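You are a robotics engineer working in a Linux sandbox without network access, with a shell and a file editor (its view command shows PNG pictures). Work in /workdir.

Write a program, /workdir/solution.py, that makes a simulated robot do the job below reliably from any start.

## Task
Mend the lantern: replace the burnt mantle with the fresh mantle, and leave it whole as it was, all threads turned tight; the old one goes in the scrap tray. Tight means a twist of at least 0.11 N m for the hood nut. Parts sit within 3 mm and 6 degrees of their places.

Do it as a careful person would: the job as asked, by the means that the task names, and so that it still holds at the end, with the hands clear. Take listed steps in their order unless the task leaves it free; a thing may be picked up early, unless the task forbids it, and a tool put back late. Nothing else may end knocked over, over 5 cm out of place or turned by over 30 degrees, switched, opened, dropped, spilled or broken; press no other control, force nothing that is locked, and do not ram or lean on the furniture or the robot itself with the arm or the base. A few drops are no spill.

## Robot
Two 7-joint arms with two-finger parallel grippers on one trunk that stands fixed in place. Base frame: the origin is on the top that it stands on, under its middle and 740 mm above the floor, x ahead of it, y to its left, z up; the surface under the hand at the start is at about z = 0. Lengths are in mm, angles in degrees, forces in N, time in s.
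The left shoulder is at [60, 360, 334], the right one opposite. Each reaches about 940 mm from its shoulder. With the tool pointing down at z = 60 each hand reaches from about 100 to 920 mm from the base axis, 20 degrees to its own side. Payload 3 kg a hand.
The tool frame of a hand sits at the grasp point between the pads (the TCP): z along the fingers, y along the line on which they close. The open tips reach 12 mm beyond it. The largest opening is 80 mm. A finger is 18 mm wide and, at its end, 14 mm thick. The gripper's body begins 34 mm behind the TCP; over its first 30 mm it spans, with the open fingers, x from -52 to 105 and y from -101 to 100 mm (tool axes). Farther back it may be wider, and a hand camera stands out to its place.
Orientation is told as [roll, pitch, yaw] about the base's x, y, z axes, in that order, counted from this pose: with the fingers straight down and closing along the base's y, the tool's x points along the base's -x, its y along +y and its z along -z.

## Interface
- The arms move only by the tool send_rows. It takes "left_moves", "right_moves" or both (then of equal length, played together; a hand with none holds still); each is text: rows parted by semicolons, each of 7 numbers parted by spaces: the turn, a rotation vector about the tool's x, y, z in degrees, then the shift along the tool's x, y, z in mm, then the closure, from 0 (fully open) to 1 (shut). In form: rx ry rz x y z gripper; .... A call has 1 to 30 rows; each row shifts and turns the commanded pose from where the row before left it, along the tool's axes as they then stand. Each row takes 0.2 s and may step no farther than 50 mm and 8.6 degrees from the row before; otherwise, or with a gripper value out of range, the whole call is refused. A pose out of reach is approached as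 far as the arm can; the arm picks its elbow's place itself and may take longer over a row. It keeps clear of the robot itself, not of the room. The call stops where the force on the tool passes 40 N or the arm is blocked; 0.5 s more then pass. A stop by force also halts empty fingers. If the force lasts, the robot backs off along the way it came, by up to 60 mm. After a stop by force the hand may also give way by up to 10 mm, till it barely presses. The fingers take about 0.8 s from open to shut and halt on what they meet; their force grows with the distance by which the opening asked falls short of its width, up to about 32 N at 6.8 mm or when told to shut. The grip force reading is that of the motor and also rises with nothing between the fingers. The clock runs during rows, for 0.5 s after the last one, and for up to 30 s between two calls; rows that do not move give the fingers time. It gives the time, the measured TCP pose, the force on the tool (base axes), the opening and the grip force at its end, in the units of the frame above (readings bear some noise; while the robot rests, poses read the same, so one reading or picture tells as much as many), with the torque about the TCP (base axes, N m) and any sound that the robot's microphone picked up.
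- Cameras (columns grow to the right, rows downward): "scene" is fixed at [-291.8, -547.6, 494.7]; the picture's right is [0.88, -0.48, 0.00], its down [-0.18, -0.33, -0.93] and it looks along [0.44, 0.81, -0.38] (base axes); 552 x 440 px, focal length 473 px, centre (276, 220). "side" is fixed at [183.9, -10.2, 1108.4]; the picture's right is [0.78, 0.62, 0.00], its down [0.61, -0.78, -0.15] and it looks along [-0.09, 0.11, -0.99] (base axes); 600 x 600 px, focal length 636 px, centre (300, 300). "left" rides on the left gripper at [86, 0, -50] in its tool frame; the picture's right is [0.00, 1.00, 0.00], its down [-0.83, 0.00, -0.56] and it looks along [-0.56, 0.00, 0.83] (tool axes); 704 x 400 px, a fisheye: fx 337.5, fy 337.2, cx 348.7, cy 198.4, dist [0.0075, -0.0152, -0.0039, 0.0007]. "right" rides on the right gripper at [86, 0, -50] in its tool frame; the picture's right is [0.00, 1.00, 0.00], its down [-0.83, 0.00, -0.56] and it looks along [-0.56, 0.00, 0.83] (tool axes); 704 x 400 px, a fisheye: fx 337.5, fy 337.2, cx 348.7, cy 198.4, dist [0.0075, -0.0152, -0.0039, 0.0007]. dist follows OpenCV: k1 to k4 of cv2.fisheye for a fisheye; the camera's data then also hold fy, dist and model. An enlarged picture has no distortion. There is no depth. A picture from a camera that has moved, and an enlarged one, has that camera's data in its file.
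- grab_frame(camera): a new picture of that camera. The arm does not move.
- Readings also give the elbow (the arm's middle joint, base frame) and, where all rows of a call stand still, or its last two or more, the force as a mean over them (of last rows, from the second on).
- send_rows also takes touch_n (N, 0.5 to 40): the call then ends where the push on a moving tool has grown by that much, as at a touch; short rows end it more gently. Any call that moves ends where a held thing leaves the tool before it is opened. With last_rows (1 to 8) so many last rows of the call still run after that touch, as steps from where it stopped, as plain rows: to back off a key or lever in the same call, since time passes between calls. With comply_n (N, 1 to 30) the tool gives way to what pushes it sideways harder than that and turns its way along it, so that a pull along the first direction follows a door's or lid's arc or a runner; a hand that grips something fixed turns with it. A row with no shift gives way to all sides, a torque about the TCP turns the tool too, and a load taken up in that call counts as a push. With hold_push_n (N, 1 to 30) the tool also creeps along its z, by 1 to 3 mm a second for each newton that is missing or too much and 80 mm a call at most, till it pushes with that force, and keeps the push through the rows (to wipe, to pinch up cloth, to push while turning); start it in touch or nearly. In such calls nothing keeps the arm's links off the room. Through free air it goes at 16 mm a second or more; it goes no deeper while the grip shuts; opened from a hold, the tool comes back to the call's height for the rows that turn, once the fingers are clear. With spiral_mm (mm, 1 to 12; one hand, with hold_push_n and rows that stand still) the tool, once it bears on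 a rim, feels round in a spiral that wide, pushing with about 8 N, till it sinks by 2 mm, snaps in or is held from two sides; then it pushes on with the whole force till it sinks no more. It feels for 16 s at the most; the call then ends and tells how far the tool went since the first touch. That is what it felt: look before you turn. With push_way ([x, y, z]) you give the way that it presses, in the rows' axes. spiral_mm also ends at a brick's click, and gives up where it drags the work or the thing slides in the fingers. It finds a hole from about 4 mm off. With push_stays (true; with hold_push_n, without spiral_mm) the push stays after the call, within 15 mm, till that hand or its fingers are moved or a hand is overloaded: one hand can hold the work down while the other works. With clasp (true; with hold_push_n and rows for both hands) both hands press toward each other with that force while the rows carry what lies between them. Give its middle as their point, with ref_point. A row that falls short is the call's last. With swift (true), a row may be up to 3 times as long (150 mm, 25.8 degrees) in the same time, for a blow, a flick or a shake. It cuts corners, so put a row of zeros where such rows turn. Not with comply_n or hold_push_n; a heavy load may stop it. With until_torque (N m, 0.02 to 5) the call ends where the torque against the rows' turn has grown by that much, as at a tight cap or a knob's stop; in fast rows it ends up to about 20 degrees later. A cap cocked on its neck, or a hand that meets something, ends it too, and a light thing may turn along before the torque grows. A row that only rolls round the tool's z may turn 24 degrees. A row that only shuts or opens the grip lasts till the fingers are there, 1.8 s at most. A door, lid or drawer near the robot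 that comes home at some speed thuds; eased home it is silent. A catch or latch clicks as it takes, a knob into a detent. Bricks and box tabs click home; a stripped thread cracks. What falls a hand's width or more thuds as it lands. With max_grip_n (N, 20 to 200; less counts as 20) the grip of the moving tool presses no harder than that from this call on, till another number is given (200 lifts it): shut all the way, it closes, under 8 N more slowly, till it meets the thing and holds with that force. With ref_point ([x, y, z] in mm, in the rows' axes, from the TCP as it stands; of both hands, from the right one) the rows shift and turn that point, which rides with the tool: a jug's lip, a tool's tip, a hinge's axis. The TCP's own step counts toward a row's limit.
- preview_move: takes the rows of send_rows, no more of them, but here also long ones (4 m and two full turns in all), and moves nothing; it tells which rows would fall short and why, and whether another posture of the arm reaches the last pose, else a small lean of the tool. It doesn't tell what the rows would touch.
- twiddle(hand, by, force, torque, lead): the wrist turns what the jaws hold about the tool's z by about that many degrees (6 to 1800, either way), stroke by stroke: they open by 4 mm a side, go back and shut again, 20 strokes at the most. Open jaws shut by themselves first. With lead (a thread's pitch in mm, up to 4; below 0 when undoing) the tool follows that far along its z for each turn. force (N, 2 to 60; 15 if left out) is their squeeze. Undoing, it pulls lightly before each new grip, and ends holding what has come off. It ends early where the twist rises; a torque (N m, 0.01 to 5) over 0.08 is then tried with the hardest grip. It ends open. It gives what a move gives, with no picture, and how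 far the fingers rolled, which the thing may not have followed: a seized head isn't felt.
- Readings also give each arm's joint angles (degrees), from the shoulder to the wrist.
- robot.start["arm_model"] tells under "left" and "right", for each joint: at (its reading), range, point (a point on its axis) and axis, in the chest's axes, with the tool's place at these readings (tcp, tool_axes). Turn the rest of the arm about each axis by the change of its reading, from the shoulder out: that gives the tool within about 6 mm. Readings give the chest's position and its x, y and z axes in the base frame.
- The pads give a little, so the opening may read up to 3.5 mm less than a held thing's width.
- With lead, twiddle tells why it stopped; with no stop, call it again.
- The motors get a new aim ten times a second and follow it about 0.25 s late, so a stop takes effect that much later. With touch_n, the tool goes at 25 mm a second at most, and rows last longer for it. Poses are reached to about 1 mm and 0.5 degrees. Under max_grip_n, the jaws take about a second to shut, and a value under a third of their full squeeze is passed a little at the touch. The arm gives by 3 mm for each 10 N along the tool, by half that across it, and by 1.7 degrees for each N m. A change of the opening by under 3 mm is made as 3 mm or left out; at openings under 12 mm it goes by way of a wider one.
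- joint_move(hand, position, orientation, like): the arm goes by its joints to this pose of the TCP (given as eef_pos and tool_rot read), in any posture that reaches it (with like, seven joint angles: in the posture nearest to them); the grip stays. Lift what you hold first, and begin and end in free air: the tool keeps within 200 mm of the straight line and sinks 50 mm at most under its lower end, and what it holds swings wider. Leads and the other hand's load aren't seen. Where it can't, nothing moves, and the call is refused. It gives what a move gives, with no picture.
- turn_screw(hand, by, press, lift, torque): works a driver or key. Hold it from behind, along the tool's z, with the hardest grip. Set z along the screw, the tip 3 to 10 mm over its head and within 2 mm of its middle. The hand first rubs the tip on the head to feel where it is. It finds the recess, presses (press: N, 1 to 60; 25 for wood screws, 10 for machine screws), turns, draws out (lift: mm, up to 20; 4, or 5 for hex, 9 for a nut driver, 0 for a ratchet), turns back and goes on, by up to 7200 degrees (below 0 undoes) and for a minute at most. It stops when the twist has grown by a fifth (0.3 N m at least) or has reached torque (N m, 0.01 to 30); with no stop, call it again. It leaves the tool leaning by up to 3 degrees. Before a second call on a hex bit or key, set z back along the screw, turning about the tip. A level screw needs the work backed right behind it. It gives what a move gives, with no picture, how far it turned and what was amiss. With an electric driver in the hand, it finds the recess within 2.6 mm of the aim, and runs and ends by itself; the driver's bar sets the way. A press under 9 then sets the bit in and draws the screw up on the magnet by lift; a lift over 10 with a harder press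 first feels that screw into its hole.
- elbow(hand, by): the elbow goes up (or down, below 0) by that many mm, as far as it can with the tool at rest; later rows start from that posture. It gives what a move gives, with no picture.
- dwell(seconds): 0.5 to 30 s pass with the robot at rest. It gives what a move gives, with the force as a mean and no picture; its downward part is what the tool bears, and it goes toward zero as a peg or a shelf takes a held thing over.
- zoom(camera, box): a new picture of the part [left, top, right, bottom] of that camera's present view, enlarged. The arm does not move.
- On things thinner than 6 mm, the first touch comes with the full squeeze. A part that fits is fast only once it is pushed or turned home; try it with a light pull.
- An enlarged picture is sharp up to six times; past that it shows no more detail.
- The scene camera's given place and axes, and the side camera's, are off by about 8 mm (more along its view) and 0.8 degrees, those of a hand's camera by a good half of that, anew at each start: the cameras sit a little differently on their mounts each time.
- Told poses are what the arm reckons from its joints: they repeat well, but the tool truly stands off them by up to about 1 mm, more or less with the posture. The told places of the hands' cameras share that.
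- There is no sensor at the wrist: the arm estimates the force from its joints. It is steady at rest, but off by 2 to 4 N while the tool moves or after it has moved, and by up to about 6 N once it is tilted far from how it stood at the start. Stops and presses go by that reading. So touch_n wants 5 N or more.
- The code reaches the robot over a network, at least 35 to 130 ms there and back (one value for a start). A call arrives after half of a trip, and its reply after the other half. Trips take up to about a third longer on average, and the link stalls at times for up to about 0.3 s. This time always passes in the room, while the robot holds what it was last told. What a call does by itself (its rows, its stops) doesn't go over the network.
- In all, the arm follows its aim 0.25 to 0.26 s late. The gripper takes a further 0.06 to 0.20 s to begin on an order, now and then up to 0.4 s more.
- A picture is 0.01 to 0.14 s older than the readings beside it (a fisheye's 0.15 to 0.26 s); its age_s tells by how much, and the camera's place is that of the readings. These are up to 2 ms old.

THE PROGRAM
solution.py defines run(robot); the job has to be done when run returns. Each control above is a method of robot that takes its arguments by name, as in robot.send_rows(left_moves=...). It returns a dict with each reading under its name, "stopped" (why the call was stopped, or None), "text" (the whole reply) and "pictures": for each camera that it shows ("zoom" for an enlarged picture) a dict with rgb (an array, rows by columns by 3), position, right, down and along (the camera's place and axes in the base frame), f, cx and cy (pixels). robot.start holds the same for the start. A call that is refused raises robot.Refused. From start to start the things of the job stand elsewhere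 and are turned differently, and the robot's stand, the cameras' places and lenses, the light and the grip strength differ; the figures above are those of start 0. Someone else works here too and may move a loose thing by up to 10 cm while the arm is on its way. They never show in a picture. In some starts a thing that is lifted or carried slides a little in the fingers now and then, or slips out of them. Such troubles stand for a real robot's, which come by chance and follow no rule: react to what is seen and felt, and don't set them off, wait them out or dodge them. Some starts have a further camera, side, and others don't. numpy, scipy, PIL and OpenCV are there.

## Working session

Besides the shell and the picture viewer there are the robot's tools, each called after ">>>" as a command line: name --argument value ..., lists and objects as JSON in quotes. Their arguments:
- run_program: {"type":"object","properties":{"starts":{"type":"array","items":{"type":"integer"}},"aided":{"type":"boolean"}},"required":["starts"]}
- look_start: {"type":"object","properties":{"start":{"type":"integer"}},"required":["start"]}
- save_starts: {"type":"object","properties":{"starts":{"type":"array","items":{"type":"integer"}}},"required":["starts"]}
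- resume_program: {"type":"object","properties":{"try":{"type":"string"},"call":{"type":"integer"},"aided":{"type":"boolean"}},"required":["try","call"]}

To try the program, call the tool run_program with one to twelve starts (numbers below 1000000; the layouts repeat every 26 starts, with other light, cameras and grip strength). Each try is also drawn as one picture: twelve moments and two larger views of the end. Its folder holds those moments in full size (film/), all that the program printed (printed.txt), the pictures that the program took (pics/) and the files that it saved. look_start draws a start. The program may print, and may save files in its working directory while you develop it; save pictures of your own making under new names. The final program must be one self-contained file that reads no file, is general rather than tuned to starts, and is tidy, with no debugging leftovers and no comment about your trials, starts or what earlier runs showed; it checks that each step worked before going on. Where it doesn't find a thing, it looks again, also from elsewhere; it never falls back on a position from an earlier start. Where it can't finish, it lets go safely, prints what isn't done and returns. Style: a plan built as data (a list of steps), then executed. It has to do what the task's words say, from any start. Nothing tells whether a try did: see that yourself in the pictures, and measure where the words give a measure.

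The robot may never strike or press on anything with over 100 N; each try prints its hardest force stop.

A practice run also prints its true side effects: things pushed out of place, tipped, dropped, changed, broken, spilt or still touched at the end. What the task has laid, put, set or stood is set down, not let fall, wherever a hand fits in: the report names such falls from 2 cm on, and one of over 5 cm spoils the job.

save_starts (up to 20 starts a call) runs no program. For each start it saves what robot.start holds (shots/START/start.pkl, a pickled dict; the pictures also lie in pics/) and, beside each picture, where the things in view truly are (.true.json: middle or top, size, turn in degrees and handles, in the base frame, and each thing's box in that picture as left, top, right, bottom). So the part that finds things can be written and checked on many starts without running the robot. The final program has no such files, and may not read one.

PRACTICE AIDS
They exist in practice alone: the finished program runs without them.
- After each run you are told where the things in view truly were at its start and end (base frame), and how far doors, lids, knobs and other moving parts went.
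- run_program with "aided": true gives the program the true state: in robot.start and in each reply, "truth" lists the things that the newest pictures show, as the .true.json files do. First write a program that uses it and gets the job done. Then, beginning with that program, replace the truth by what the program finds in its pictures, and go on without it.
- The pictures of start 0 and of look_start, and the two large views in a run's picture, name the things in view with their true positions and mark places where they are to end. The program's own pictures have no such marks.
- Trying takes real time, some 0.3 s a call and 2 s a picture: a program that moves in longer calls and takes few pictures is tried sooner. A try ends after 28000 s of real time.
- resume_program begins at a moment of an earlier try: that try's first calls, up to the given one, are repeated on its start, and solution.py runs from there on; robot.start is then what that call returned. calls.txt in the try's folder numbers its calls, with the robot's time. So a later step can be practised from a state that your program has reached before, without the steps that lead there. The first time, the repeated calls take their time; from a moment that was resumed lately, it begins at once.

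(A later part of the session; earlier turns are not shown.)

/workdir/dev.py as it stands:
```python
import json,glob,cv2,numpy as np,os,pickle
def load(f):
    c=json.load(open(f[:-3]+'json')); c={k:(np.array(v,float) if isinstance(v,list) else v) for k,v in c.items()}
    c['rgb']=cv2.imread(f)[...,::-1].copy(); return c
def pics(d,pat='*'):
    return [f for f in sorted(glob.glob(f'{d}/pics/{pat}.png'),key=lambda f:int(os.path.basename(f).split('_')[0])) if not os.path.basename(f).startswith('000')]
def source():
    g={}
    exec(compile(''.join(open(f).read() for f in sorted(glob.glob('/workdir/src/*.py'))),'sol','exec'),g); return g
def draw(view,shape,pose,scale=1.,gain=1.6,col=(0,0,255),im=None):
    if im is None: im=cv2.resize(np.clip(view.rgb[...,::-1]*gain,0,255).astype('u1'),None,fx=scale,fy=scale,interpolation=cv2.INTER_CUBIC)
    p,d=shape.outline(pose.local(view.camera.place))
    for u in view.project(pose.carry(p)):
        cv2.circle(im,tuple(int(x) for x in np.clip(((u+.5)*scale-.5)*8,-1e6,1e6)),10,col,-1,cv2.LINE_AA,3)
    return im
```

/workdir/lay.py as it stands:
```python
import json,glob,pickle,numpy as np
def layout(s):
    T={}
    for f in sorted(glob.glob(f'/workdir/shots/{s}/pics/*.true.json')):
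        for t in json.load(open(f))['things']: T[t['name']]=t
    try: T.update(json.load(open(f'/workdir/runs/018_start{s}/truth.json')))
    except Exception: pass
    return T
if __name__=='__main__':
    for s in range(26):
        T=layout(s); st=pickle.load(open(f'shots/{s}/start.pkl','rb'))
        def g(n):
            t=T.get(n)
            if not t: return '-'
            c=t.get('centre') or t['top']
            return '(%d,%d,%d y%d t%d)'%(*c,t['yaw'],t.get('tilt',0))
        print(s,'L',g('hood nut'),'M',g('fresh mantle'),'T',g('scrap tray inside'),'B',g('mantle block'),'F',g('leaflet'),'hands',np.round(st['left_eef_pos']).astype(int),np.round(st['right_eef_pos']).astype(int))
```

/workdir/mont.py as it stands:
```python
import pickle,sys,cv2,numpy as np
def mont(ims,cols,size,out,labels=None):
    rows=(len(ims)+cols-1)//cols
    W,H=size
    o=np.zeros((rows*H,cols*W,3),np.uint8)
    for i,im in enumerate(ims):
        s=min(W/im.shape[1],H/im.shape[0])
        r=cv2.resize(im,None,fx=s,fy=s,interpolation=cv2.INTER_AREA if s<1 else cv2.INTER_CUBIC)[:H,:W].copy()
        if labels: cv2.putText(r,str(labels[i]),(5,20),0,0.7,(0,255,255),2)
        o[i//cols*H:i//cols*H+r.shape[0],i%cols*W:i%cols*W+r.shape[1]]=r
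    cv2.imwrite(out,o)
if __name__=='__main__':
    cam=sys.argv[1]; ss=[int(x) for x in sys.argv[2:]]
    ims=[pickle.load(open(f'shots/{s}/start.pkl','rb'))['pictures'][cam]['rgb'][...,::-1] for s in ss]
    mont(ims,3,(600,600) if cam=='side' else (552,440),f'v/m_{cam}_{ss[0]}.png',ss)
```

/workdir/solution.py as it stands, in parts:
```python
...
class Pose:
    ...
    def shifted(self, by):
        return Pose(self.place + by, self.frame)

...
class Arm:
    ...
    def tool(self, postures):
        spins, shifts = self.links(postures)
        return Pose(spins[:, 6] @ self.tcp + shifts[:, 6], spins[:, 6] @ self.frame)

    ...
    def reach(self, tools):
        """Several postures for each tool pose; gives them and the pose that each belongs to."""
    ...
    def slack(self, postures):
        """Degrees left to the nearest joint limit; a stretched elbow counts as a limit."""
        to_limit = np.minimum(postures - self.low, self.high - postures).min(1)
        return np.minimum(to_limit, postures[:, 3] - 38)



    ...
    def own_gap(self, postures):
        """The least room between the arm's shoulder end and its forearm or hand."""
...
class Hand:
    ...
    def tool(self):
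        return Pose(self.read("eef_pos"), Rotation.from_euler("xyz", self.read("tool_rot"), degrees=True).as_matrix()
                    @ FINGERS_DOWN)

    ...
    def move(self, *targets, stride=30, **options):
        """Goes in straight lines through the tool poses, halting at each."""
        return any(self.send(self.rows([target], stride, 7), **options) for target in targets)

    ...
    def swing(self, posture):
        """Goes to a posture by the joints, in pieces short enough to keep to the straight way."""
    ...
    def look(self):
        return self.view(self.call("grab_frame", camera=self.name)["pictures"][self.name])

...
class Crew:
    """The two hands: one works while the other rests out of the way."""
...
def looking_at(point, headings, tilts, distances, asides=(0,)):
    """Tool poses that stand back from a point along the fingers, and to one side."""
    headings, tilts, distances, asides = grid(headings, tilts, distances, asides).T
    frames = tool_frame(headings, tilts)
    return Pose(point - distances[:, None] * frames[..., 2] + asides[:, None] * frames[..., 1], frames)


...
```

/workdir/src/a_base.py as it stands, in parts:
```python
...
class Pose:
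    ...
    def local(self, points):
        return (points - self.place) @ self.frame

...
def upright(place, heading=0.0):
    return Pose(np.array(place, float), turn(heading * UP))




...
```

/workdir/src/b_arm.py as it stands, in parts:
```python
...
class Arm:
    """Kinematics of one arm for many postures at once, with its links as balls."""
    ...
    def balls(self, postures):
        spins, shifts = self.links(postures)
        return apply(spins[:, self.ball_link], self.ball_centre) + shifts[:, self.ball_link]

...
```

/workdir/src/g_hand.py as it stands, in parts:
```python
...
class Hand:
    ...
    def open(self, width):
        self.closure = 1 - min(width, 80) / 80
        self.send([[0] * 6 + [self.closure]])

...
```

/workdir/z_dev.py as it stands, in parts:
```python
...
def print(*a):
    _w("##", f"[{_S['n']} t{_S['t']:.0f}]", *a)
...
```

```bash
cd /workdir; head -8 runs/019_start12/log.txt | cut -c1-260; for s in 0 2 4 8 9 18 19; do echo "== $s"; grep -E '^##' runs/019_start$s/log.txt | grep -E 'setback|camera error|CRASH' | cut -c1-220 | uniq -f3 | head -6; done
```

```text
## [0 t0] find the lantern
1 right joint t1 r1  (473.3,-323.8,441.7) h184 t5 F (1.7,-2.5,-5.7) M (-0.07,0.17,-0.08) w80.1 q (6,-29,-1,132,-1,72,1) stopped (right hand): the force on the tool passed its limit at 82 N (the readings are from after the stop); the commanded pose is now the m
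## [1 t1]   setback: the right arm did not get to its posture: stopped (right hand): the force on the tool passed its limit at 82 N (the readings are from after the stop); the commanded pose is now the measured one
2 right joint t2 r1  (473.5,-323.1,441.9) h185 t4 F (-0.7,-1.3,-2.7) M (0.01,-0.02,-0.20) w80.1 q (6,-29,-1,132,-0,72,1) stopped (right hand): the force on the tool passed its limit at 55 N (the readings are from after the stop); the commanded pose is now the 
## [2 t2]   setback: the right arm did not get to its posture: stopped (right hand): the force on the tool passed its limit at 55 N (the readings are from after the stop); the commanded pose is now the measured one
3 right joint t4 r1  (474.4,-320.8,441.9) h185 t4 F (1.0,-1.5,-3.6) M (-0.05,0.16,-0.22) w80.1 q (7,-28,-2,132,1,73,0) stopped (right hand): the force on the tool passed its limit at 60 N (the readings are from after the stop); the commanded pose is now the me
## [3 t4]   setback: the right arm did not get to its posture: stopped (right hand): the force on the tool passed its limit at 60 N (the readings are from after the stop); the commanded pose is now the measured one
4 right joint t5 r1  (476.0,-318.5,441.8) h185 t4 F (1.3,-2.1,-4.7) M (0.03,0.18,-0.19) w80.1 q (7,-28,-2,131,2,73,0) stopped (right hand): the force on the tool passed its limit at 61 N (the readings are from after the stop); the commanded pose is now the mea
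== 0
## camera error left (4.4,-0.4,-2.4) (0.03,0.01,-0.07) lantern (189.5,49.1,0.0)
## [29 t51]   setback: neither arm finds a clear way
## camera error right (-3.6,1.7,-3.6) (-0.00,0.07,0.21) lantern (190.8,48.9,0.0)
== 2
## camera error left (0.4,1.6,-1.5) (0.05,0.00,0.07) lantern (190.4,150.2,0.0)
## [26 t45]   setback: neither arm finds a clear way
## camera error right (-0.4,-1.7,0.4) (-0.02,0.03,0.03) lantern (189.0,150.1,0.0)
== 4
## camera error left (0.1,1.1,-7.1) (0.21,-0.05,0.07) lantern (170.2,113.9,0.0)
## [31 t60]   setback: neither arm finds a clear way
## [57 t87]   setback: the left arm finds no way to its rest
== 8
## camera error left (2.1,-2.1,-12.8) (0.05,0.05,0.03) lantern (110.5,-149.5,0.0)
## [21 t41]   setback: the left arm finds no way to its rest
== 9
## camera error left (5.4,-3.2,-7.2) (0.06,0.08,-0.07) lantern (160.7,-199.5,0.0)
## [19 t39]   setback: the left arm finds no way to its rest
== 18
## camera error left (-4.1,0.9,-2.4) (0.02,-0.03,0.02) lantern (240.3,200.6,0.0)
## [23 t39]   setback: neither arm finds a clear way
## camera error right (1.2,2.2,-1.5) (-0.14,-0.05,0.07) lantern (239.3,200.1,0.0)
== 19
## [18 t33]   setback: the left arm did not get to its posture: stopped (left hand): the arm was blocked (forearm on something outside); the commanded pose is now the measured one
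```

View /workdir/runs/019_start12/film.png

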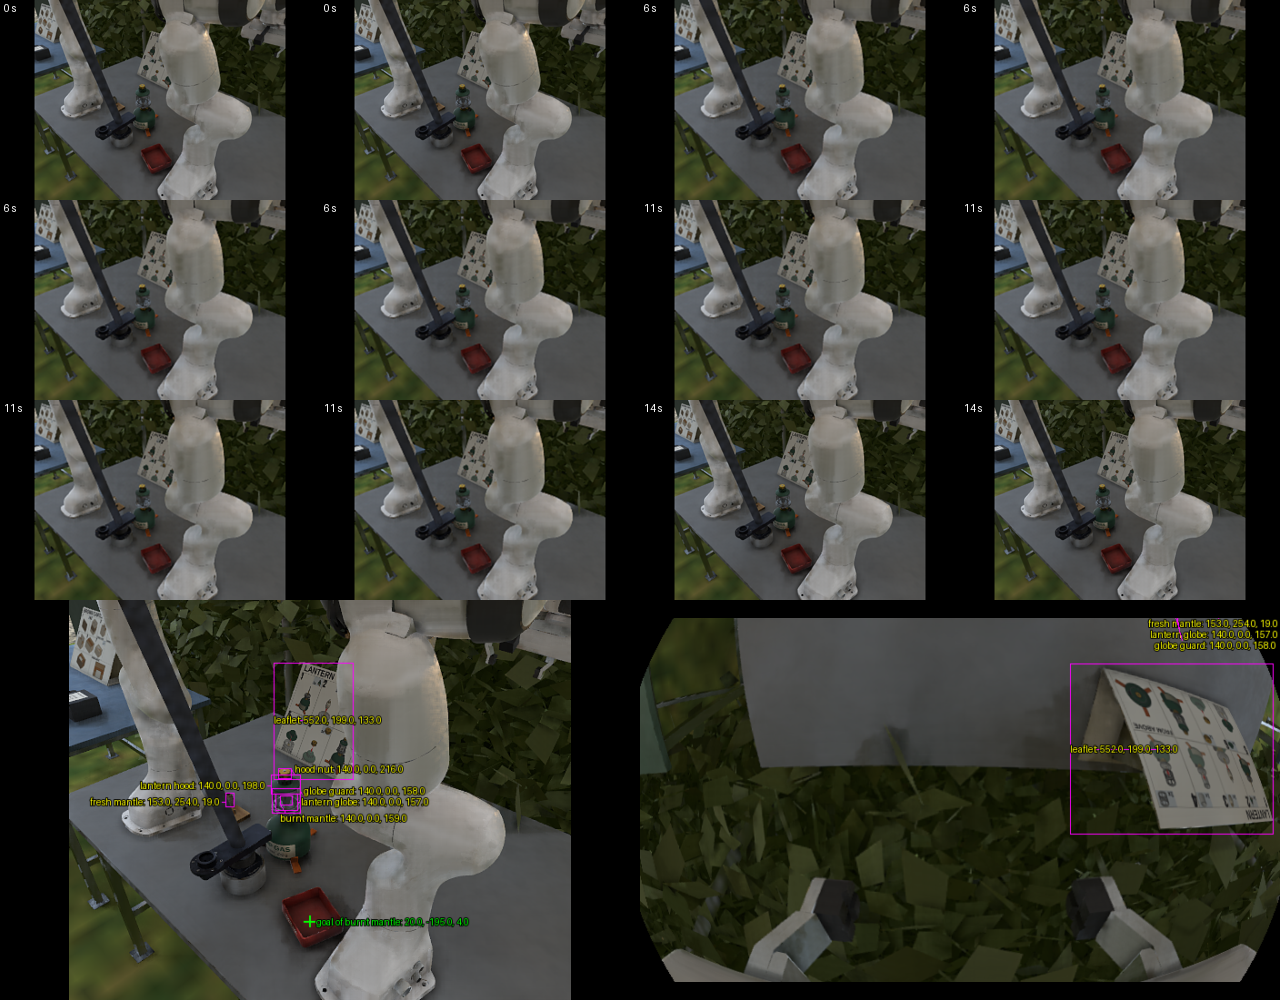

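View /workdir/runs/019_start19/film.png

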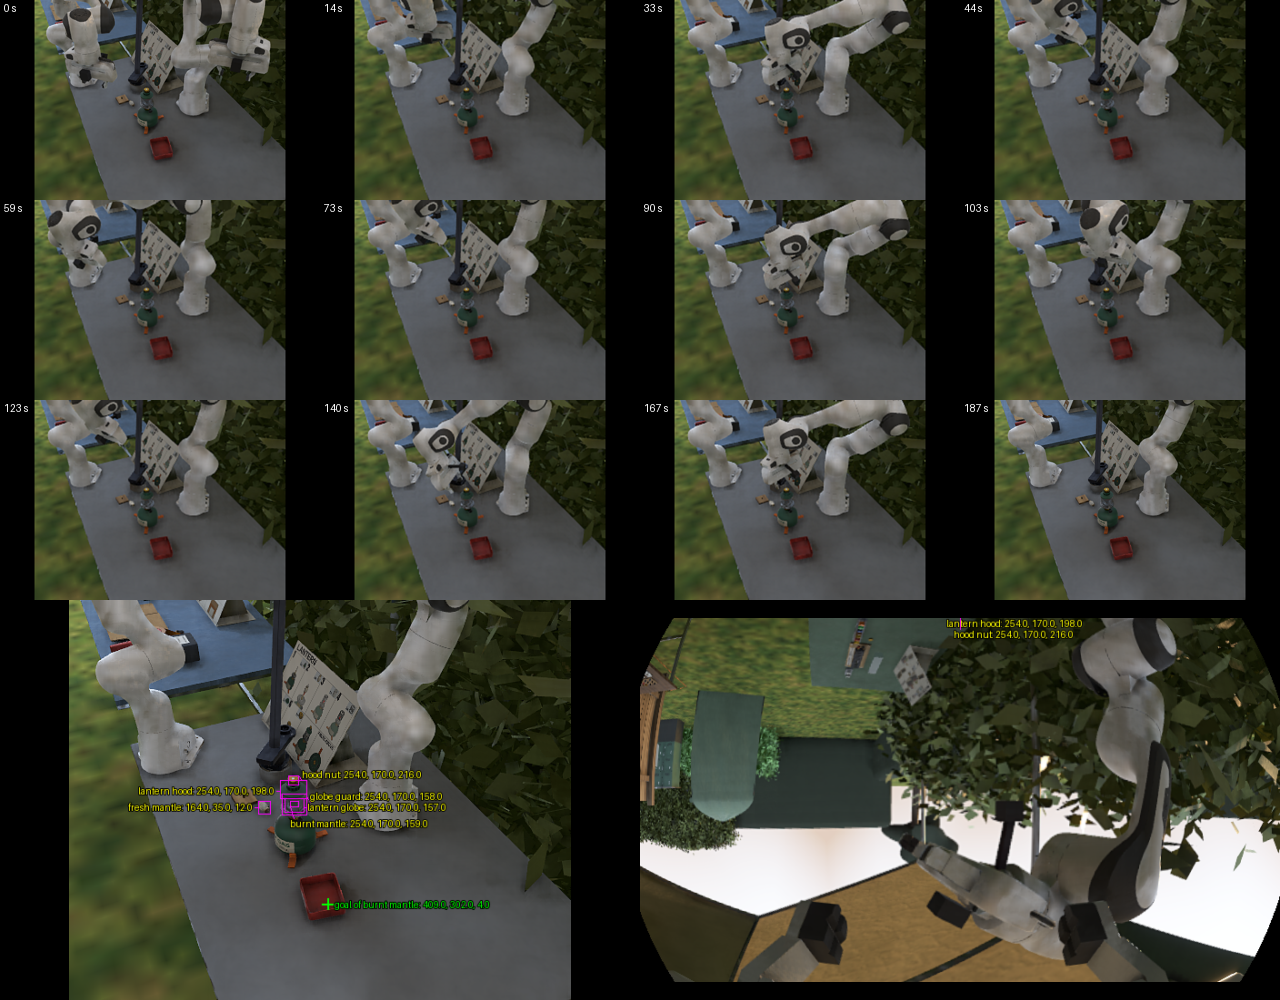

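```bash
cd /workdir; python3 - <<'E'
import pickle,cv2,numpy as np
from mont import mont
ims=[];lab=[]
for s,c in ((12,'right'),(6,'right'),(10,'right'),(15,'right'),(17,'right'),(13,'left'),(12,'left'),(11,'right')):
    st=pickle.load(open(f'shots/{s}/start.pkl','rb')); im=st['pictures'][c]['rgb'][...,::-1]
    ims.append(np.clip(im*1.8,0,255).astype('u1')); lab.append(f'{s} {c} {np.round(st[c+"_eef_pos"])}')
mont(ims,2,(704,400),'v/a.png',lab)
print([s for s in range(26) if 'side' in pickle.load(open(f'shots/{s}/start.pkl','rb'))['pictures']])
E
grep -E "blocked" runs/019_start19/log.txt | cut -c1-230
```

```text
[0, 1, 2, 3, 4, 5, 6, 7, 8, 9, 10, 11, 12, 13, 14, 15, 16, 17, 18, 19, 20, 21, 22, 23, 24, 25]
18 left joint t33 r1  (290.8,184.4,297.6) h64 t10 F (0.3,0.2,0.3) M (0.01,0.05,0.07) w80.0 q (74,-50,-30,160,-31,75,-50) stopped (left hand): the arm was blocked (forearm on something outside); the commanded pose is now the measur
## [18 t33]   setback: the left arm did not get to its posture: stopped (left hand): the arm was blocked (forearm on something outside); the commanded pose is now the measured one
47 left joint t66 r1  (275.4,178.2,287.4) h61 t12 F (0.1,-0.6,1.6) M (0.03,0.02,0.02) w80.0 q (79,-49,-31,161,-32,76,-48) stopped (left hand): the arm was blocked (forearm on something outside); the commanded pose is now the measu
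## [47 t66]   setback: the left arm did not get to its posture: stopped (left hand): the arm was blocked (forearm on something outside); the commanded pose is now the measured one
75 left joint t90 r1  (265.7,188.4,257.8) h54 t15 F (-1.3,0.2,-1.2) M (0.08,-0.03,-0.10) w80.0 q (83,-50,-36,164,-36,77,-52) stopped (left hand): the arm was blocked (forearm on something outside); the commanded pose is now the me
## [75 t90]   setback: the left arm did not get to its posture: stopped (left hand): the arm was blocked (forearm on something outside); the commanded pose is now the measured one
101 left joint t116 r1  (276.6,177.4,289.5) h62 t12 F (1.0,0.3,0.4) M (0.02,-0.09,-0.02) w80.0 q (79,-49,-31,161,-32,76,-48) stopped (left hand): the arm was blocked (forearm on something outside); the commanded pose is now the me
## [101 t116]   setback: the left arm did not get to its posture: stopped (left hand): the arm was blocked (forearm on something outside); the commanded pose is now the measured one
126 left joint t143 r1  (275.7,178.0,287.4) h62 t13 F (0.4,-0.5,0.0) M (-0.04,0.03,0.30) w80.0 q (82,-50,-34,161,-34,78,-46) stopped (left hand): the arm was blocked (forearm on something outside); the commanded pose is now the me
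## [126 t143]   setback: the left arm did not get to its posture: stopped (left hand): the arm was blocked (forearm on something outside); the commanded pose is now the measured one
151 left joint t167 r1  (276.9,178.3,288.5) h62 t12 F (1.1,-0.4,1.3) M (-0.05,0.04,0.13) w80.0 q (78,-49,-31,161,-32,76,-48) stopped (left hand): the arm was blocked (forearm on something outside); the commanded pose is now the me
## [151 t167]   setback: the left arm did not get to its posture: stopped (left hand): the arm was blocked (forearm on something outside); the commanded pose is now the measured one
```

View /workdir/v/a.png

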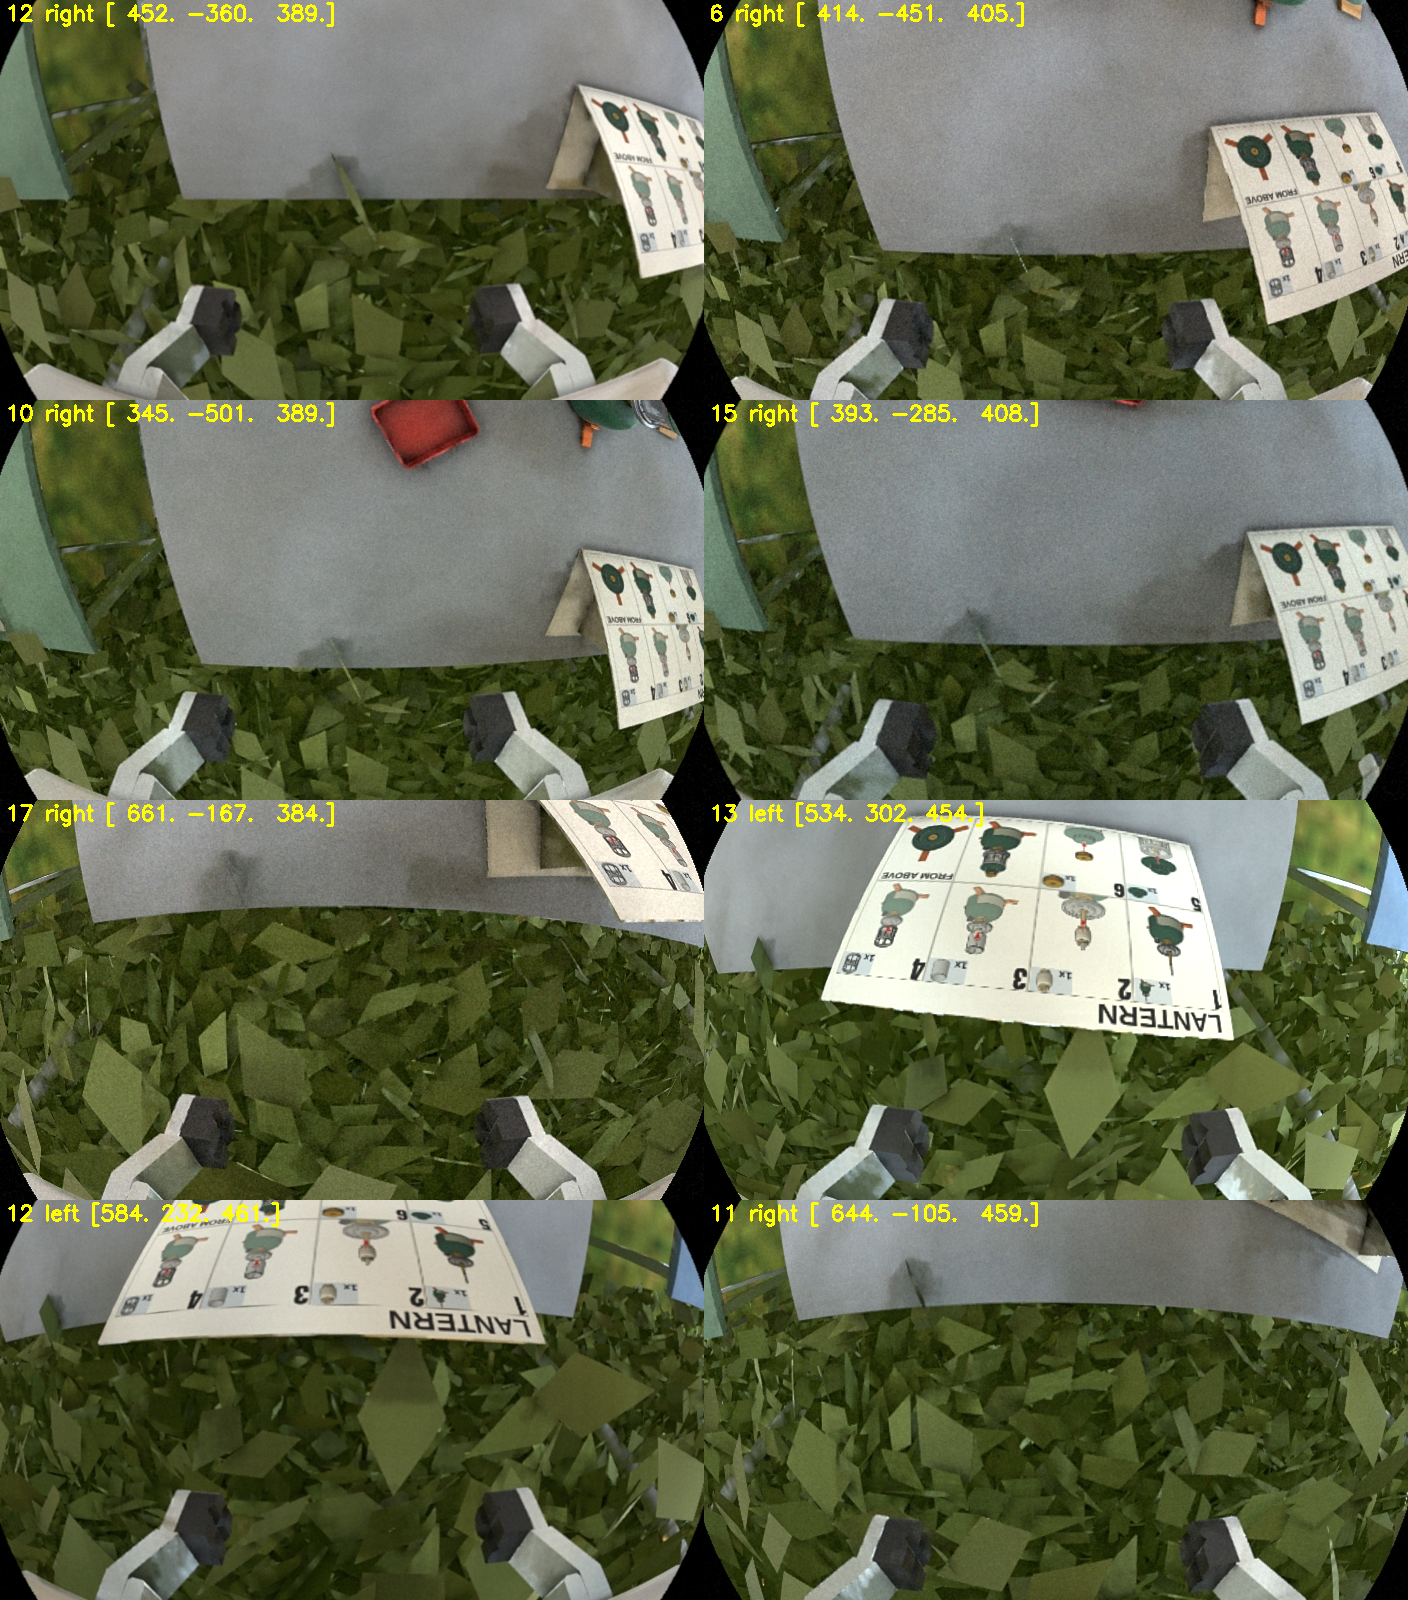

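```bash
cd /workdir; grep joint runs/019_start12/log.txt | cut -c1-200 | awk '{print $1,$4,$6,$7,$8,$9,$10,$11,$12,$15,$26,$27,$28}'; head -c 900 runs/019_start12/calls.txt; ls runs/019_start12/film; python3 - <<'E'
import pickle
st=pickle.load(open('/workdir/shots/12/start.pkl','rb'))
print(st['right_joint angles'],st['left_joint angles'],st['pictures']['scene']['position'],st['pictures']['side']['position'],st['pictures']['side']['along'])
E
```

```text
1 t1 (473.3,-323.8,441.7) h184 t5 F (1.7,-2.5,-5.7) M (-0.07,0.17,-0.08) (6,-29,-1,132,-1,72,1) limit at 82
2 t2 (473.5,-323.1,441.9) h185 t4 F (-0.7,-1.3,-2.7) M (0.01,-0.02,-0.20) (6,-29,-1,132,-0,72,1) limit at 55
3 t4 (474.4,-320.8,441.9) h185 t4 F (1.0,-1.5,-3.6) M (-0.05,0.16,-0.22) (7,-28,-2,132,1,73,0) limit at 60
4 t5 (476.0,-318.5,441.8) h185 t4 F (1.3,-2.1,-4.7) M (0.03,0.18,-0.19) (7,-28,-2,131,2,73,0) limit at 61
5 t6 (476.6,-315.9,442.0) h185 t4 F (-0.1,-3.0,-5.3) M (0.02,0.02,-0.12) (7,-27,-2,131,2,74,0) limit at 50
6 t7 (478.0,-314.0,441.8) h185 t5 F (1.3,-2.8,-5.0) M (0.14,0.12,-0.03) (7,-27,-2,130,3,74,-0) limit at 50
7 t8 (479.0,-311.5,441.7) h185 t5 F (1.2,-3.1,-5.9) M (0.12,0.08,-0.09) (8,-26,-2,130,4,74,-1) limit at 69
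8 t9 (479.3,-310.2,441.8) h185 t5 F (-1.1,-3.0,-4.3) M (-0.22,0.05,-0.04) (8,-26,-2,130,4,75,-1) limit at 59
9 t10 (479.4,-310.1,441.7) h185 t5 F (-0.4,-2.2,-2.8) M (-0.15,0.12,-0.13) (8,-26,-2,130,4,75,-1) limit at 49
10 t11 (479.4,-309.8,441.5) h185 t5 F (1.2,-1.8,-2.1) M (-0.07,0.14,-0.19) (8,-26,-2,130,4,75,-0) limit at 49
11 t12 (479.1,-309.3,441.6) h185 t5 F (0.5,-1.9,-2.2) M (0.02,0.05,-0.03) (8,-26,-2,130,4,75,-0) limit at 48
12 t13 (479.0,-309.0,441.8) h184 t5 F (-0.3,-2.3,-1.5) M (-0.17,0.11,-0.13) (7,-26,-2,129,4,75,-0) limit at 52
13 t14 (478.8,-308.6,441.9) h184 t5 F (-0.6,-2.4,-1.3) M (-0.14,-0.01,-0.12) (7,-26,-2,129,4,75,0) limit at 49
1 1.3 s joint_move
2 2.4 s joint_move
3 3.5 s joint_move
4 4.6 s joint_move
5 5.7 s joint_move
6 6.8 s joint_move
7 7.9 s joint_move
8 9.0 s joint_move
9 10.1 s joint_move
10 11.2 s joint_move
11 12.2 s joint_move
12 13.3 s joint_move
13 14.4 s joint_move
00_0s.png
01_0s.png
02_6s.png
03_6s.png
04_6s.png
05_6s.png
06_11s.png
07_11s.png
08_11s.png
09_11s.png
10_14s.png
11_14s.png
[1.8, -29.8, -1.6, 139.6, -0.9, 70.2, 0.8] [8.7, -4.3, 4.8, 104.5, 0.4, 79.8, 13.4] [-399.9 -610.3  714.8] [-418.5 1141.   459.9] [ 0.4647 -0.8683 -0.1739]
```

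View /workdir/runs/019_start12/pics/000_side.png

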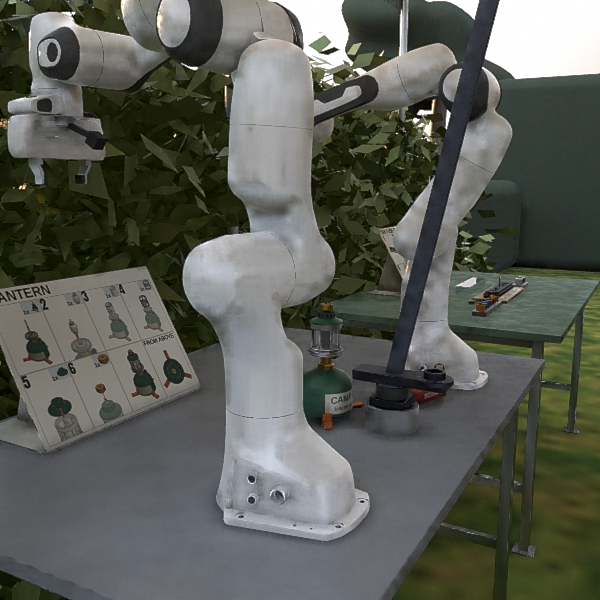

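```bash
cd /workdir; python3 - <<'E'
import pickle,cv2,numpy as np
from lay import layout
from mont import mont
ims=[];lab=[]
for s in range(26):
    st=pickle.load(open(f'shots/{s}/start.pkl','rb')); T=layout(s)['hood nut']; L=np.array(T['centre'])*[1,1,0]; a=np.radians(T['yaw']+90); R=np.array([[np.cos(a),-np.sin(a),0],[np.sin(a),np.cos(a),0],[0,0,1]])
    for c in('scene','side'):
        p=st['pictures'][c]; pos=(np.array(p['position'])-L)@R; al=np.array(p['along'])@R
        if abs(al[1])>.75 and al[2]>-.45:
            print(s,c,pos.round(),al.round(2)); ims.append(p['rgb'][...,::-1]); lab.append(f'{s} {c}')
mont(ims[:12],4,(450,420),'v/a.png',lab)
E
```

```text
0 scene [-482. -598.  495.] [ 0.44  0.81 -0.38]
5 side [-191. 1326.  450.] [ 0.2  -0.96 -0.18]
11 side [-518. -588.  490.] [ 0.51  0.83 -0.23]
12 side [-558. 1141.  460.] [ 0.46 -0.87 -0.17]
```

View /workdir/v/a.png

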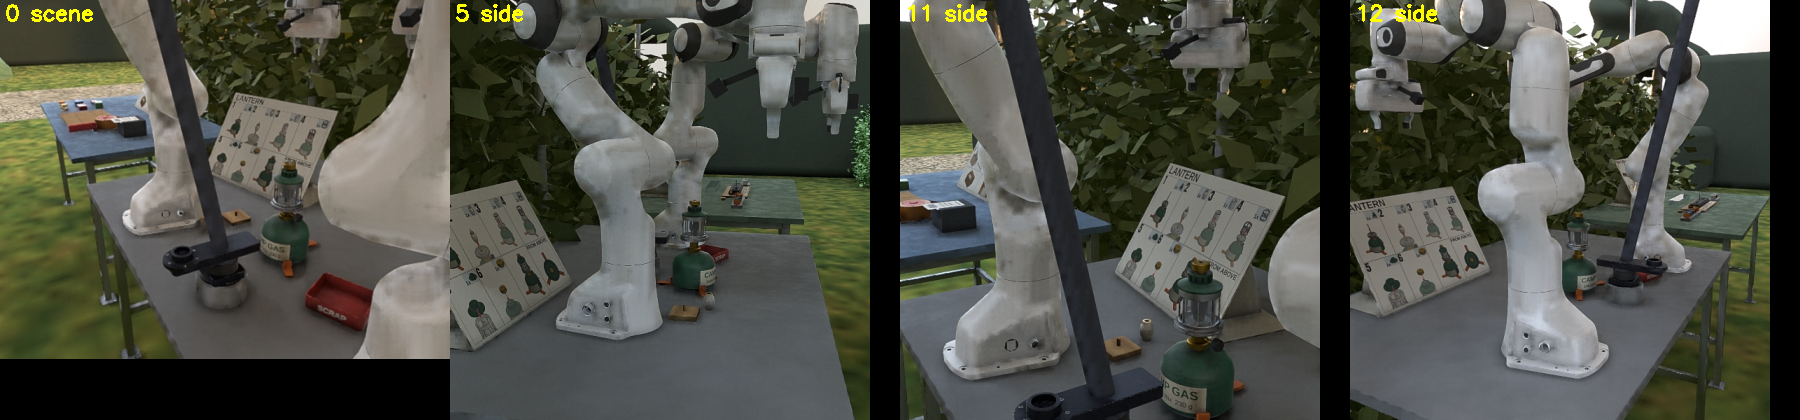

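```bash
cd /workdir; (cat src/*.py; cat <<'E'

def run(robot):
    crew=Crew(robot); L,R=crew.hands
    L.move(L.tool.shifted(np.array([-150,0,0.])))
    R.move(R.tool.shifted(np.array([-100,0,0.])))
    for place,h,t in (((400,330,620),-90,110),((250,330,620),-70,110),((330,330,800),-80,110),((330,150,600),-45,110),((330,300,600),0,110),((330,300,600),45,110),((330,450,600),90,110)):
        tools=looking_at(np.array(place,float),[h],[t],[0])
        q,_=L.arm.reach(tools)
        if not len(q): print('no',place); continue
        q=q[np.argmin(np.abs(q-L.posture).max(1))]
        try: L.swing(q); L.look()
        except Setback as e: print(e)
E
) > solution.py
```

```text
(no output)
```

>>> run_program --starts '[12]'

```text
start 12: the program ran to its end; ended at 21 s after 15 calls; force stops 0; side effects: none; picture: runs/020_start12/film.png
truly, at the start (base frame, mm): fresh mantle middle [153.0, 254.0, 19.0], turned -5.0 degrees; lantern globe middle [140.0, 0.0, 157.0], turned -90.0 degrees; globe guard middle [140.0, 0.0, 158.0], turned -90.0 degrees; lantern hood middle [140.0, 0.0, 198.0], turned -90.0 degrees; hood nut middle [140.0, 0.0, 216.0], turned -90.0 degrees; burnt mantle middle [140.0, 0.0, 159.0], turned -90.0 degrees; scrap tray inside top [20.0, -195.0, 4.0], turned -110.0 degrees; leaflet middle [552.0, 199.0, 133.0], turned -91.0 degrees
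truly, at the end (base frame, mm): fresh mantle middle [153.0, 254.0, 19.0], turned -5.0 degrees; lantern globe middle [140.0, 0.0, 157.0], turned -90.0 degrees; globe guard middle [140.0, 0.0, 158.0], turned -90.0 degrees; lantern hood middle [140.0, 0.0, 198.0], turned -90.0 degrees; hood nut middle [140.0, 0.0, 216.0], turned -90.0 degrees; burnt mantle middle [140.0, 0.0, 159.0], turned -90.0 degrees; scrap tray inside top [20.0, -195.0, 4.0], turned -110.0 degrees
joint_move was refused: it found no way there; nothing moved
joint_move was refused: it found no way there; nothing moved
the left arm did not get to its posture: None
```

```bash
cd /workdir; python3 - <<'E'
from dev import *
from mont import mont
P=pics('runs/020_start12'); 
for f in P: p=load(f); print(f,p['position'].round(),p['along'].round(2))
mont([np.clip(cv2.imread(f)*1.4,0,255).astype('u1') for f in P],2,(880,500),'v/a.png',[f[-12:] for f in P])
E
```

```text
runs/020_start12/pics/008_left.png [317. 406. 863.] [ 0.17 -0.95 -0.25]
runs/020_start12/pics/011_left.png [276. 205. 663.] [ 0.68 -0.69 -0.25]
runs/020_start12/pics/015_left.png [276. 246. 663.] [ 0.68  0.69 -0.24]
runs/020_start12/pics/017_left.png [331. 373. 664.] [ 0.    0.97 -0.25]
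```

View /workdir/v/a.png

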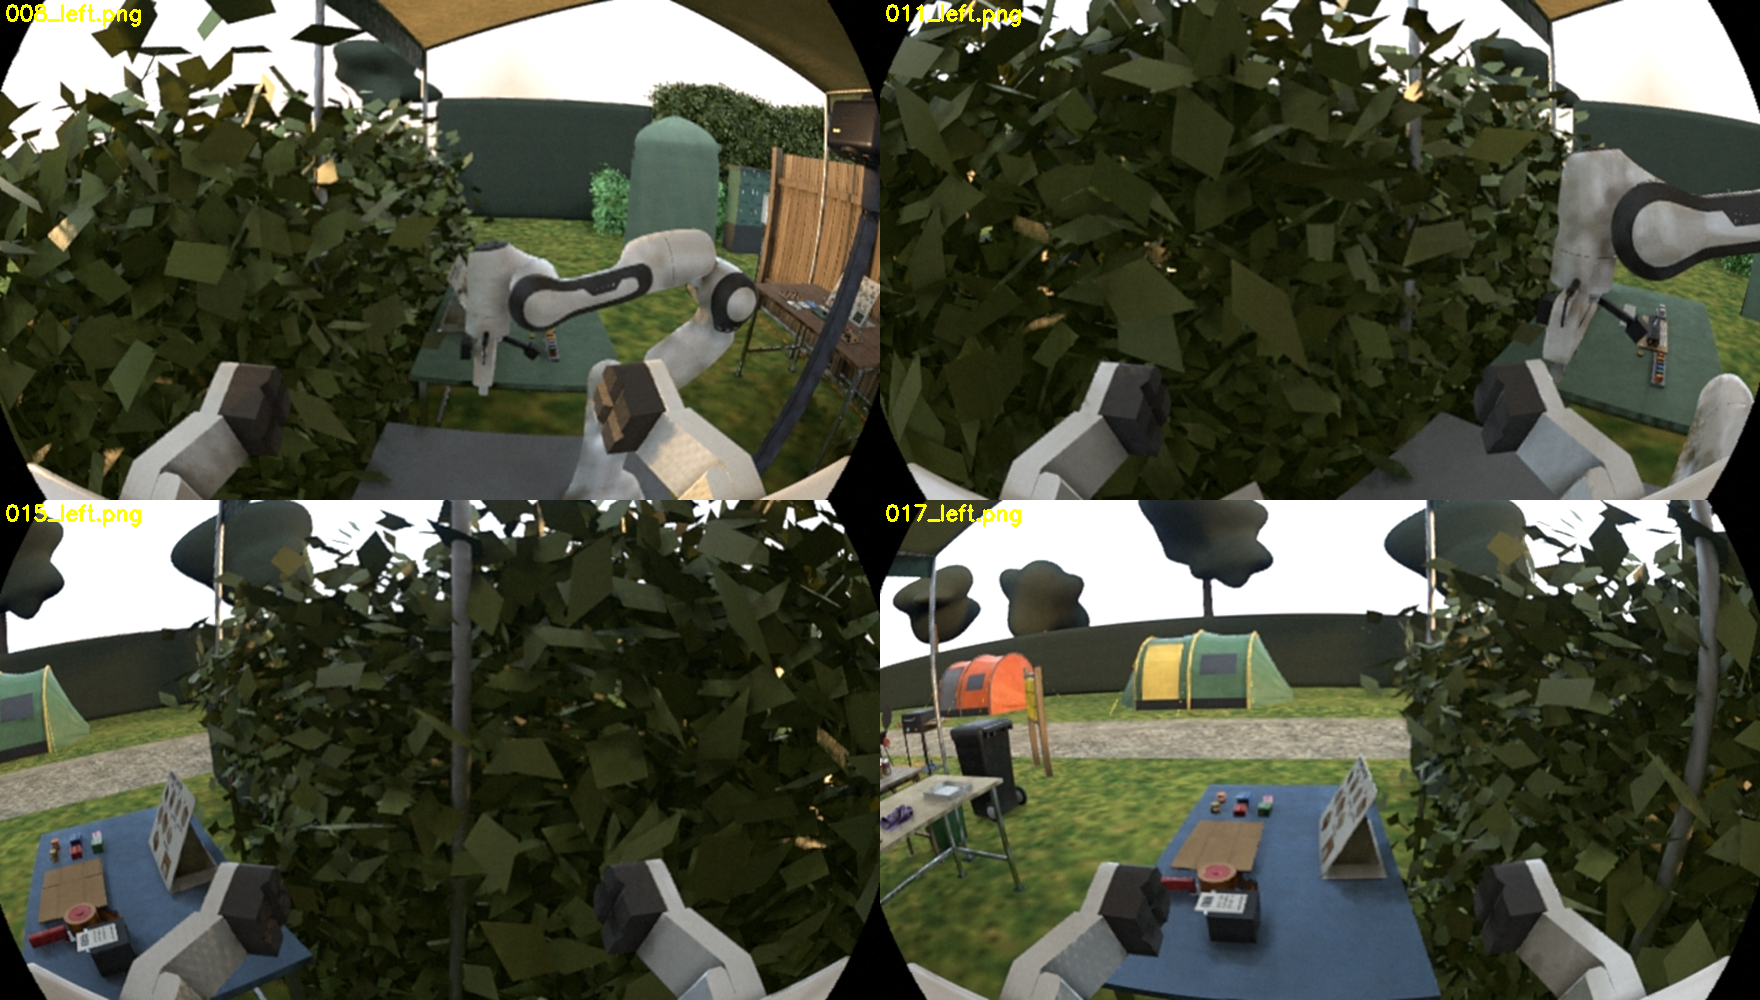

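```bash
cd /workdir; cat > t11.py <<'E'
from dev import *
from lay import layout
globals().update(source())
np.set_printoptions(suppress=True,linewidth=200)
def frame(s):
    T=layout(s)['hood nut']; return upright(np.array(T['centre'])*[1,1,0],T['yaw']+90)
if __name__=='__main__':
  for s,n,q in ((12,'right',(6,-29,-1,132,-1,72,1)),(12,'right',(8,-26,-2,130,4,75,-1)),(19,'left',(74,-50,-30,160,-31,75,-50)),(19,'left',(83,-50,-36,164,-36,77,-52))):
    st=pickle.load(open(f'shots/{s}/start.pkl','rb')); a=Arm(st,n); B=frame(s).local(a.balls(np.array([q],float))[0])
    print(s,n,[ (int(l),*b.round().astype(int).tolist()) for l,b in zip(a.ball_link,B) if l>2])
  for s in range(26):
    st=pickle.load(open(f'shots/{s}/start.pkl','rb')); out=[]
    for n in('left','right'):
        a=Arm(st,n); B=frame(s).local(a.balls(np.array([st[n+'_joint angles']],float))[0]); i=np.argmax(B[:,0]+a.ball_size); out.append((B[i].round().astype(int).tolist(),int(B[i,0]+a.ball_size[i]),'base',frame(s).local(a.base).round()[:2].tolist()))
    print(s,out)
E
python3 t11.py
```

```text
12 right [(3, -156, -420, 650), (3, -165, -320, 651), (4, -89, -364, 719), (4, -31, -359, 705), (4, 27, -353, 692), (4, 69, -279, 680), (4, 118, -275, 668), (4, 166, -270, 657), (4, 231, -335, 644), (4, 224, -265, 644), (5, 323, -327, 595), (5, 319, -327, 640), (5, 316, -327, 680)]
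12 right [(3, -138, -422, 653), (3, -149, -322, 655), (4, -71, -365, 721), (4, -13, -359, 707), (4, 45, -352, 692), (4, 86, -277, 686), (4, 135, -272, 674), (4, 183, -266, 662), (4, 247, -329, 641), (4, 241, -260, 647), (5, 335, -317, 586), (5, 335, -320, 631), (5, 334, -324, 670)]
19 left [(3, 430, -83, 611), (3, 416, -174, 573), (4, 338, -136, 641), (4, 285, -119, 618), (4, 233, -101, 596), (4, 164, -152, 584), (4, 120, -137, 566), (4, 76, -122, 547), (4, 48, -40, 517), (4, 23, -105, 524), (5, -29, -18, 449), (5, -33, -12, 494), (5, -36, -6, 533)]
19 left [(3, 409, -114, 611), (3, 389, -202, 566), (4, 309, -158, 628), (4, 261, -133, 601), (4, 213, -108, 574), (4, 139, -148, 558), (4, 99, -127, 536), (4, 59, -106, 513), (4, 47, -21, 480), (4, 12, -81, 487), (5, -19, 9, 405), (5, -26, 18, 448), (5, -33, 26, 487)]
0 [([287, 302, 573], 338, 'base', [-130.0, 310.0]), ([295, -78, 588], 346, 'base', [-130.0, -410.0])]
1 [([258, 302, 667], 309, 'base', [-130.0, 310.0]), ([334, -147, 577], 385, 'base', [-130.0, -410.0])]
2 [([194, 368, 624], 245, 'base', [-130.0, 210.0]), ([295, -149, 579], 347, 'base', [-130.0, -510.0])]
3 [([251, 284, 625], 303, 'base', [-130.0, 310.0]), ([217, -100, 687], 269, 'base', [-130.0, -410.0])]
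4 [([-185, 79, 334], -122, 'base', [-252.0, 97.0]), ([326, -420, 334], 388, 'base', [257.0, -412.0])]
5 [([143, -405, 334], 205, 'base', [100.0, -460.0]), ([275, 189, 525], 336, 'base', [100.0, 260.0])]
6 [([244, 129, 721], 296, 'base', [-180.0, 510.0]), ([174, -302, 640], 225, 'base', [-180.0, -210.0])]
7 [([154, 289, 637], 206, 'base', [-130.0, 210.0]), ([340, -126, 705], 391, 'base', [-130.0, -510.0])]
8 [([96, -457, 334], 157, 'base', [50.0, -510.0]), ([153, 176, 579], 215, 'base', [50.0, 210.0])]
9 [([138, -501, 334], 199, 'base', [100.0, -560.0]), ([301, 147, 511], 363, 'base', [100.0, 160.0])]
10 [([293, 102, 569], 344, 'base', [-130.0, 510.0]), ([155, -351, 625], 207, 'base', [-130.0, -210.0])]
11 [([278, 322, 691], 329, 'base', [-130.0, 310.0]), ([454, -155, 695], 506, 'base', [-130.0, -410.0])]
12 [([444, 232, 696], 495, 'base', [-80.0, 360.0]), ([312, -360, 625], 363, 'base', [-80.0, -360.0])]
13 [([344, 253, 689], 395, 'base', [-130.0, 310.0]), ([287, -140, 695], 338, 'base', [-130.0, -410.0])]
14 [([180, -381, 589], 242, 'base', [100.0, -360.0]), ([100, 290, 334], 162, 'base', [100.0, 360.0])]
15 [([339, 88, 545], 390, 'base', [-130.0, 410.0]), ([203, -235, 644], 254, 'base', [-130.0, -310.0])]
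16 [([204, 287, 693], 255, 'base', [-130.0, 210.0]), ([362, -134, 538], 413, 'base', [-130.0, -510.0])]
17 [([230, 255, 634], 282, 'base', [-130.0, 310.0]), ([471, -217, 535], 523, 'base', [-130.0, -410.0])]
18 [([150, 291, 645], 201, 'base', [-180.0, 160.0]), ([244, -169, 618], 296, 'base', [-180.0, -560.0])]
19 [([354, 93, 641], 414, 'base', [272.0, 3.0]), ([-168, 505, 334], -105, 'base', [-237.0, 512.0])]
20 [([237, 62, 651], 288, 'base', [-180.0, 510.0]), ([99, -368, 537], 150, 'base', [-180.0, -210.0])]
21 [([132, 328, 638], 184, 'base', [-130.0, 210.0]), ([294, -143, 597], 346, 'base', [-130.0, -510.0])]
22 [([145, -407, 334], 207, 'base', [100.0, -460.0]), ([209, 230, 578], 270, 'base', [100.0, 260.0])]
23 [([312, 178, 631], 363, 'base', [-180.0, 560.0]), ([173, -278, 556], 224, 'base', [-180.0, -160.0])]
24 [([200, 344, 626], 252, 'base', [-180.0, 160.0]), ([237, -114, 618], 289, 'base', [-180.0, -560.0])]
25 [([150, -411, 334], 211, 'base', [100.0, -460.0]), ([216, 231, 575], 277, 'base', [100.0, 260.0])]
```

```bash
cd /workdir; (cat src/*.py; cat <<'E'

def run(robot):
    crew=Crew(robot); L,R=crew.hands
    for hand in (L,R):
        hand.move(hand.tool.shifted(np.array([380-hand.tool.place[0],0,0.])))
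    for hand,ys in ((L,(330,130)),(R,(-330,-130))):
      for z in (520,800):
        for y in ys:
            tools=looking_at(np.array((300,y,z),float),[0,180],[-56,124],[0])[np.array([1,2])]
            q,_=hand.arm.reach(tools)
            q=q[(hand.arm.own_gap(q)>10)&(hand.arm.slack(q)>5)] if len(q) else q
            if not len(q): print('no',y,z); continue
            q=q[np.argmin(np.abs(q-hand.posture).max(1))]
            try:
                hand.swing(q); hand.look(); hand.move(hand.tool@upright((0,15,0))); hand.robot.dwell(seconds=.5); hand.look()
            except Setback as e: print(e)
      hand.swing(np.array([0,-24,0,58,0,115,0.]))
E
) > solution.py
```

```text
(no output)
```

>>> run_program --starts '[20]' --aided true

```text
start 20: the program ran to its end; ended at 32 s after 31 calls; force stops 0; side effects: none; picture: runs/021_start20/film.png
truly, at the start (base frame, mm): fresh mantle middle [163.0, 80.0, 19.0], turned 17.0 degrees; lantern globe middle [240.0, -150.0, 157.0], turned -90.0 degrees; globe guard middle [240.0, -150.0, 158.0], turned -90.0 degrees; lantern hood middle [240.0, -150.0, 198.0], turned -90.0 degrees; hood nut middle [240.0, -150.0, 216.0], turned -90.0 degrees; burnt mantle middle [240.0, -150.0, 159.0], turned -90.0 degrees; scrap tray inside top [262.0, -330.0, 4.0], turned -120.0 degrees; leaflet middle [581.0, 114.0, 133.0], turned -85.0 degrees; scrap tray middle [262.0, -330.0, 15.0], turned -120.0 degrees; lantern base middle [259.0, -150.0, 113.0], turned -90.0 degrees
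truly, at the end (base frame, mm): fresh mantle middle [163.0, 80.0, 19.0], turned 17.0 degrees; lantern globe middle [240.0, -150.0, 157.0], turned -90.0 degrees; globe guard middle [240.0, -150.0, 158.0], turned -90.0 degrees; lantern hood middle [240.0, -150.0, 198.0], turned -90.0 degrees; hood nut middle [240.0, -150.0, 216.0], turned -90.0 degrees; scrap tray inside top [262.0, -330.0, 4.0], turned -120.0 degrees
no 330 520
no -330 520
the right arm did not get to its posture: None
```

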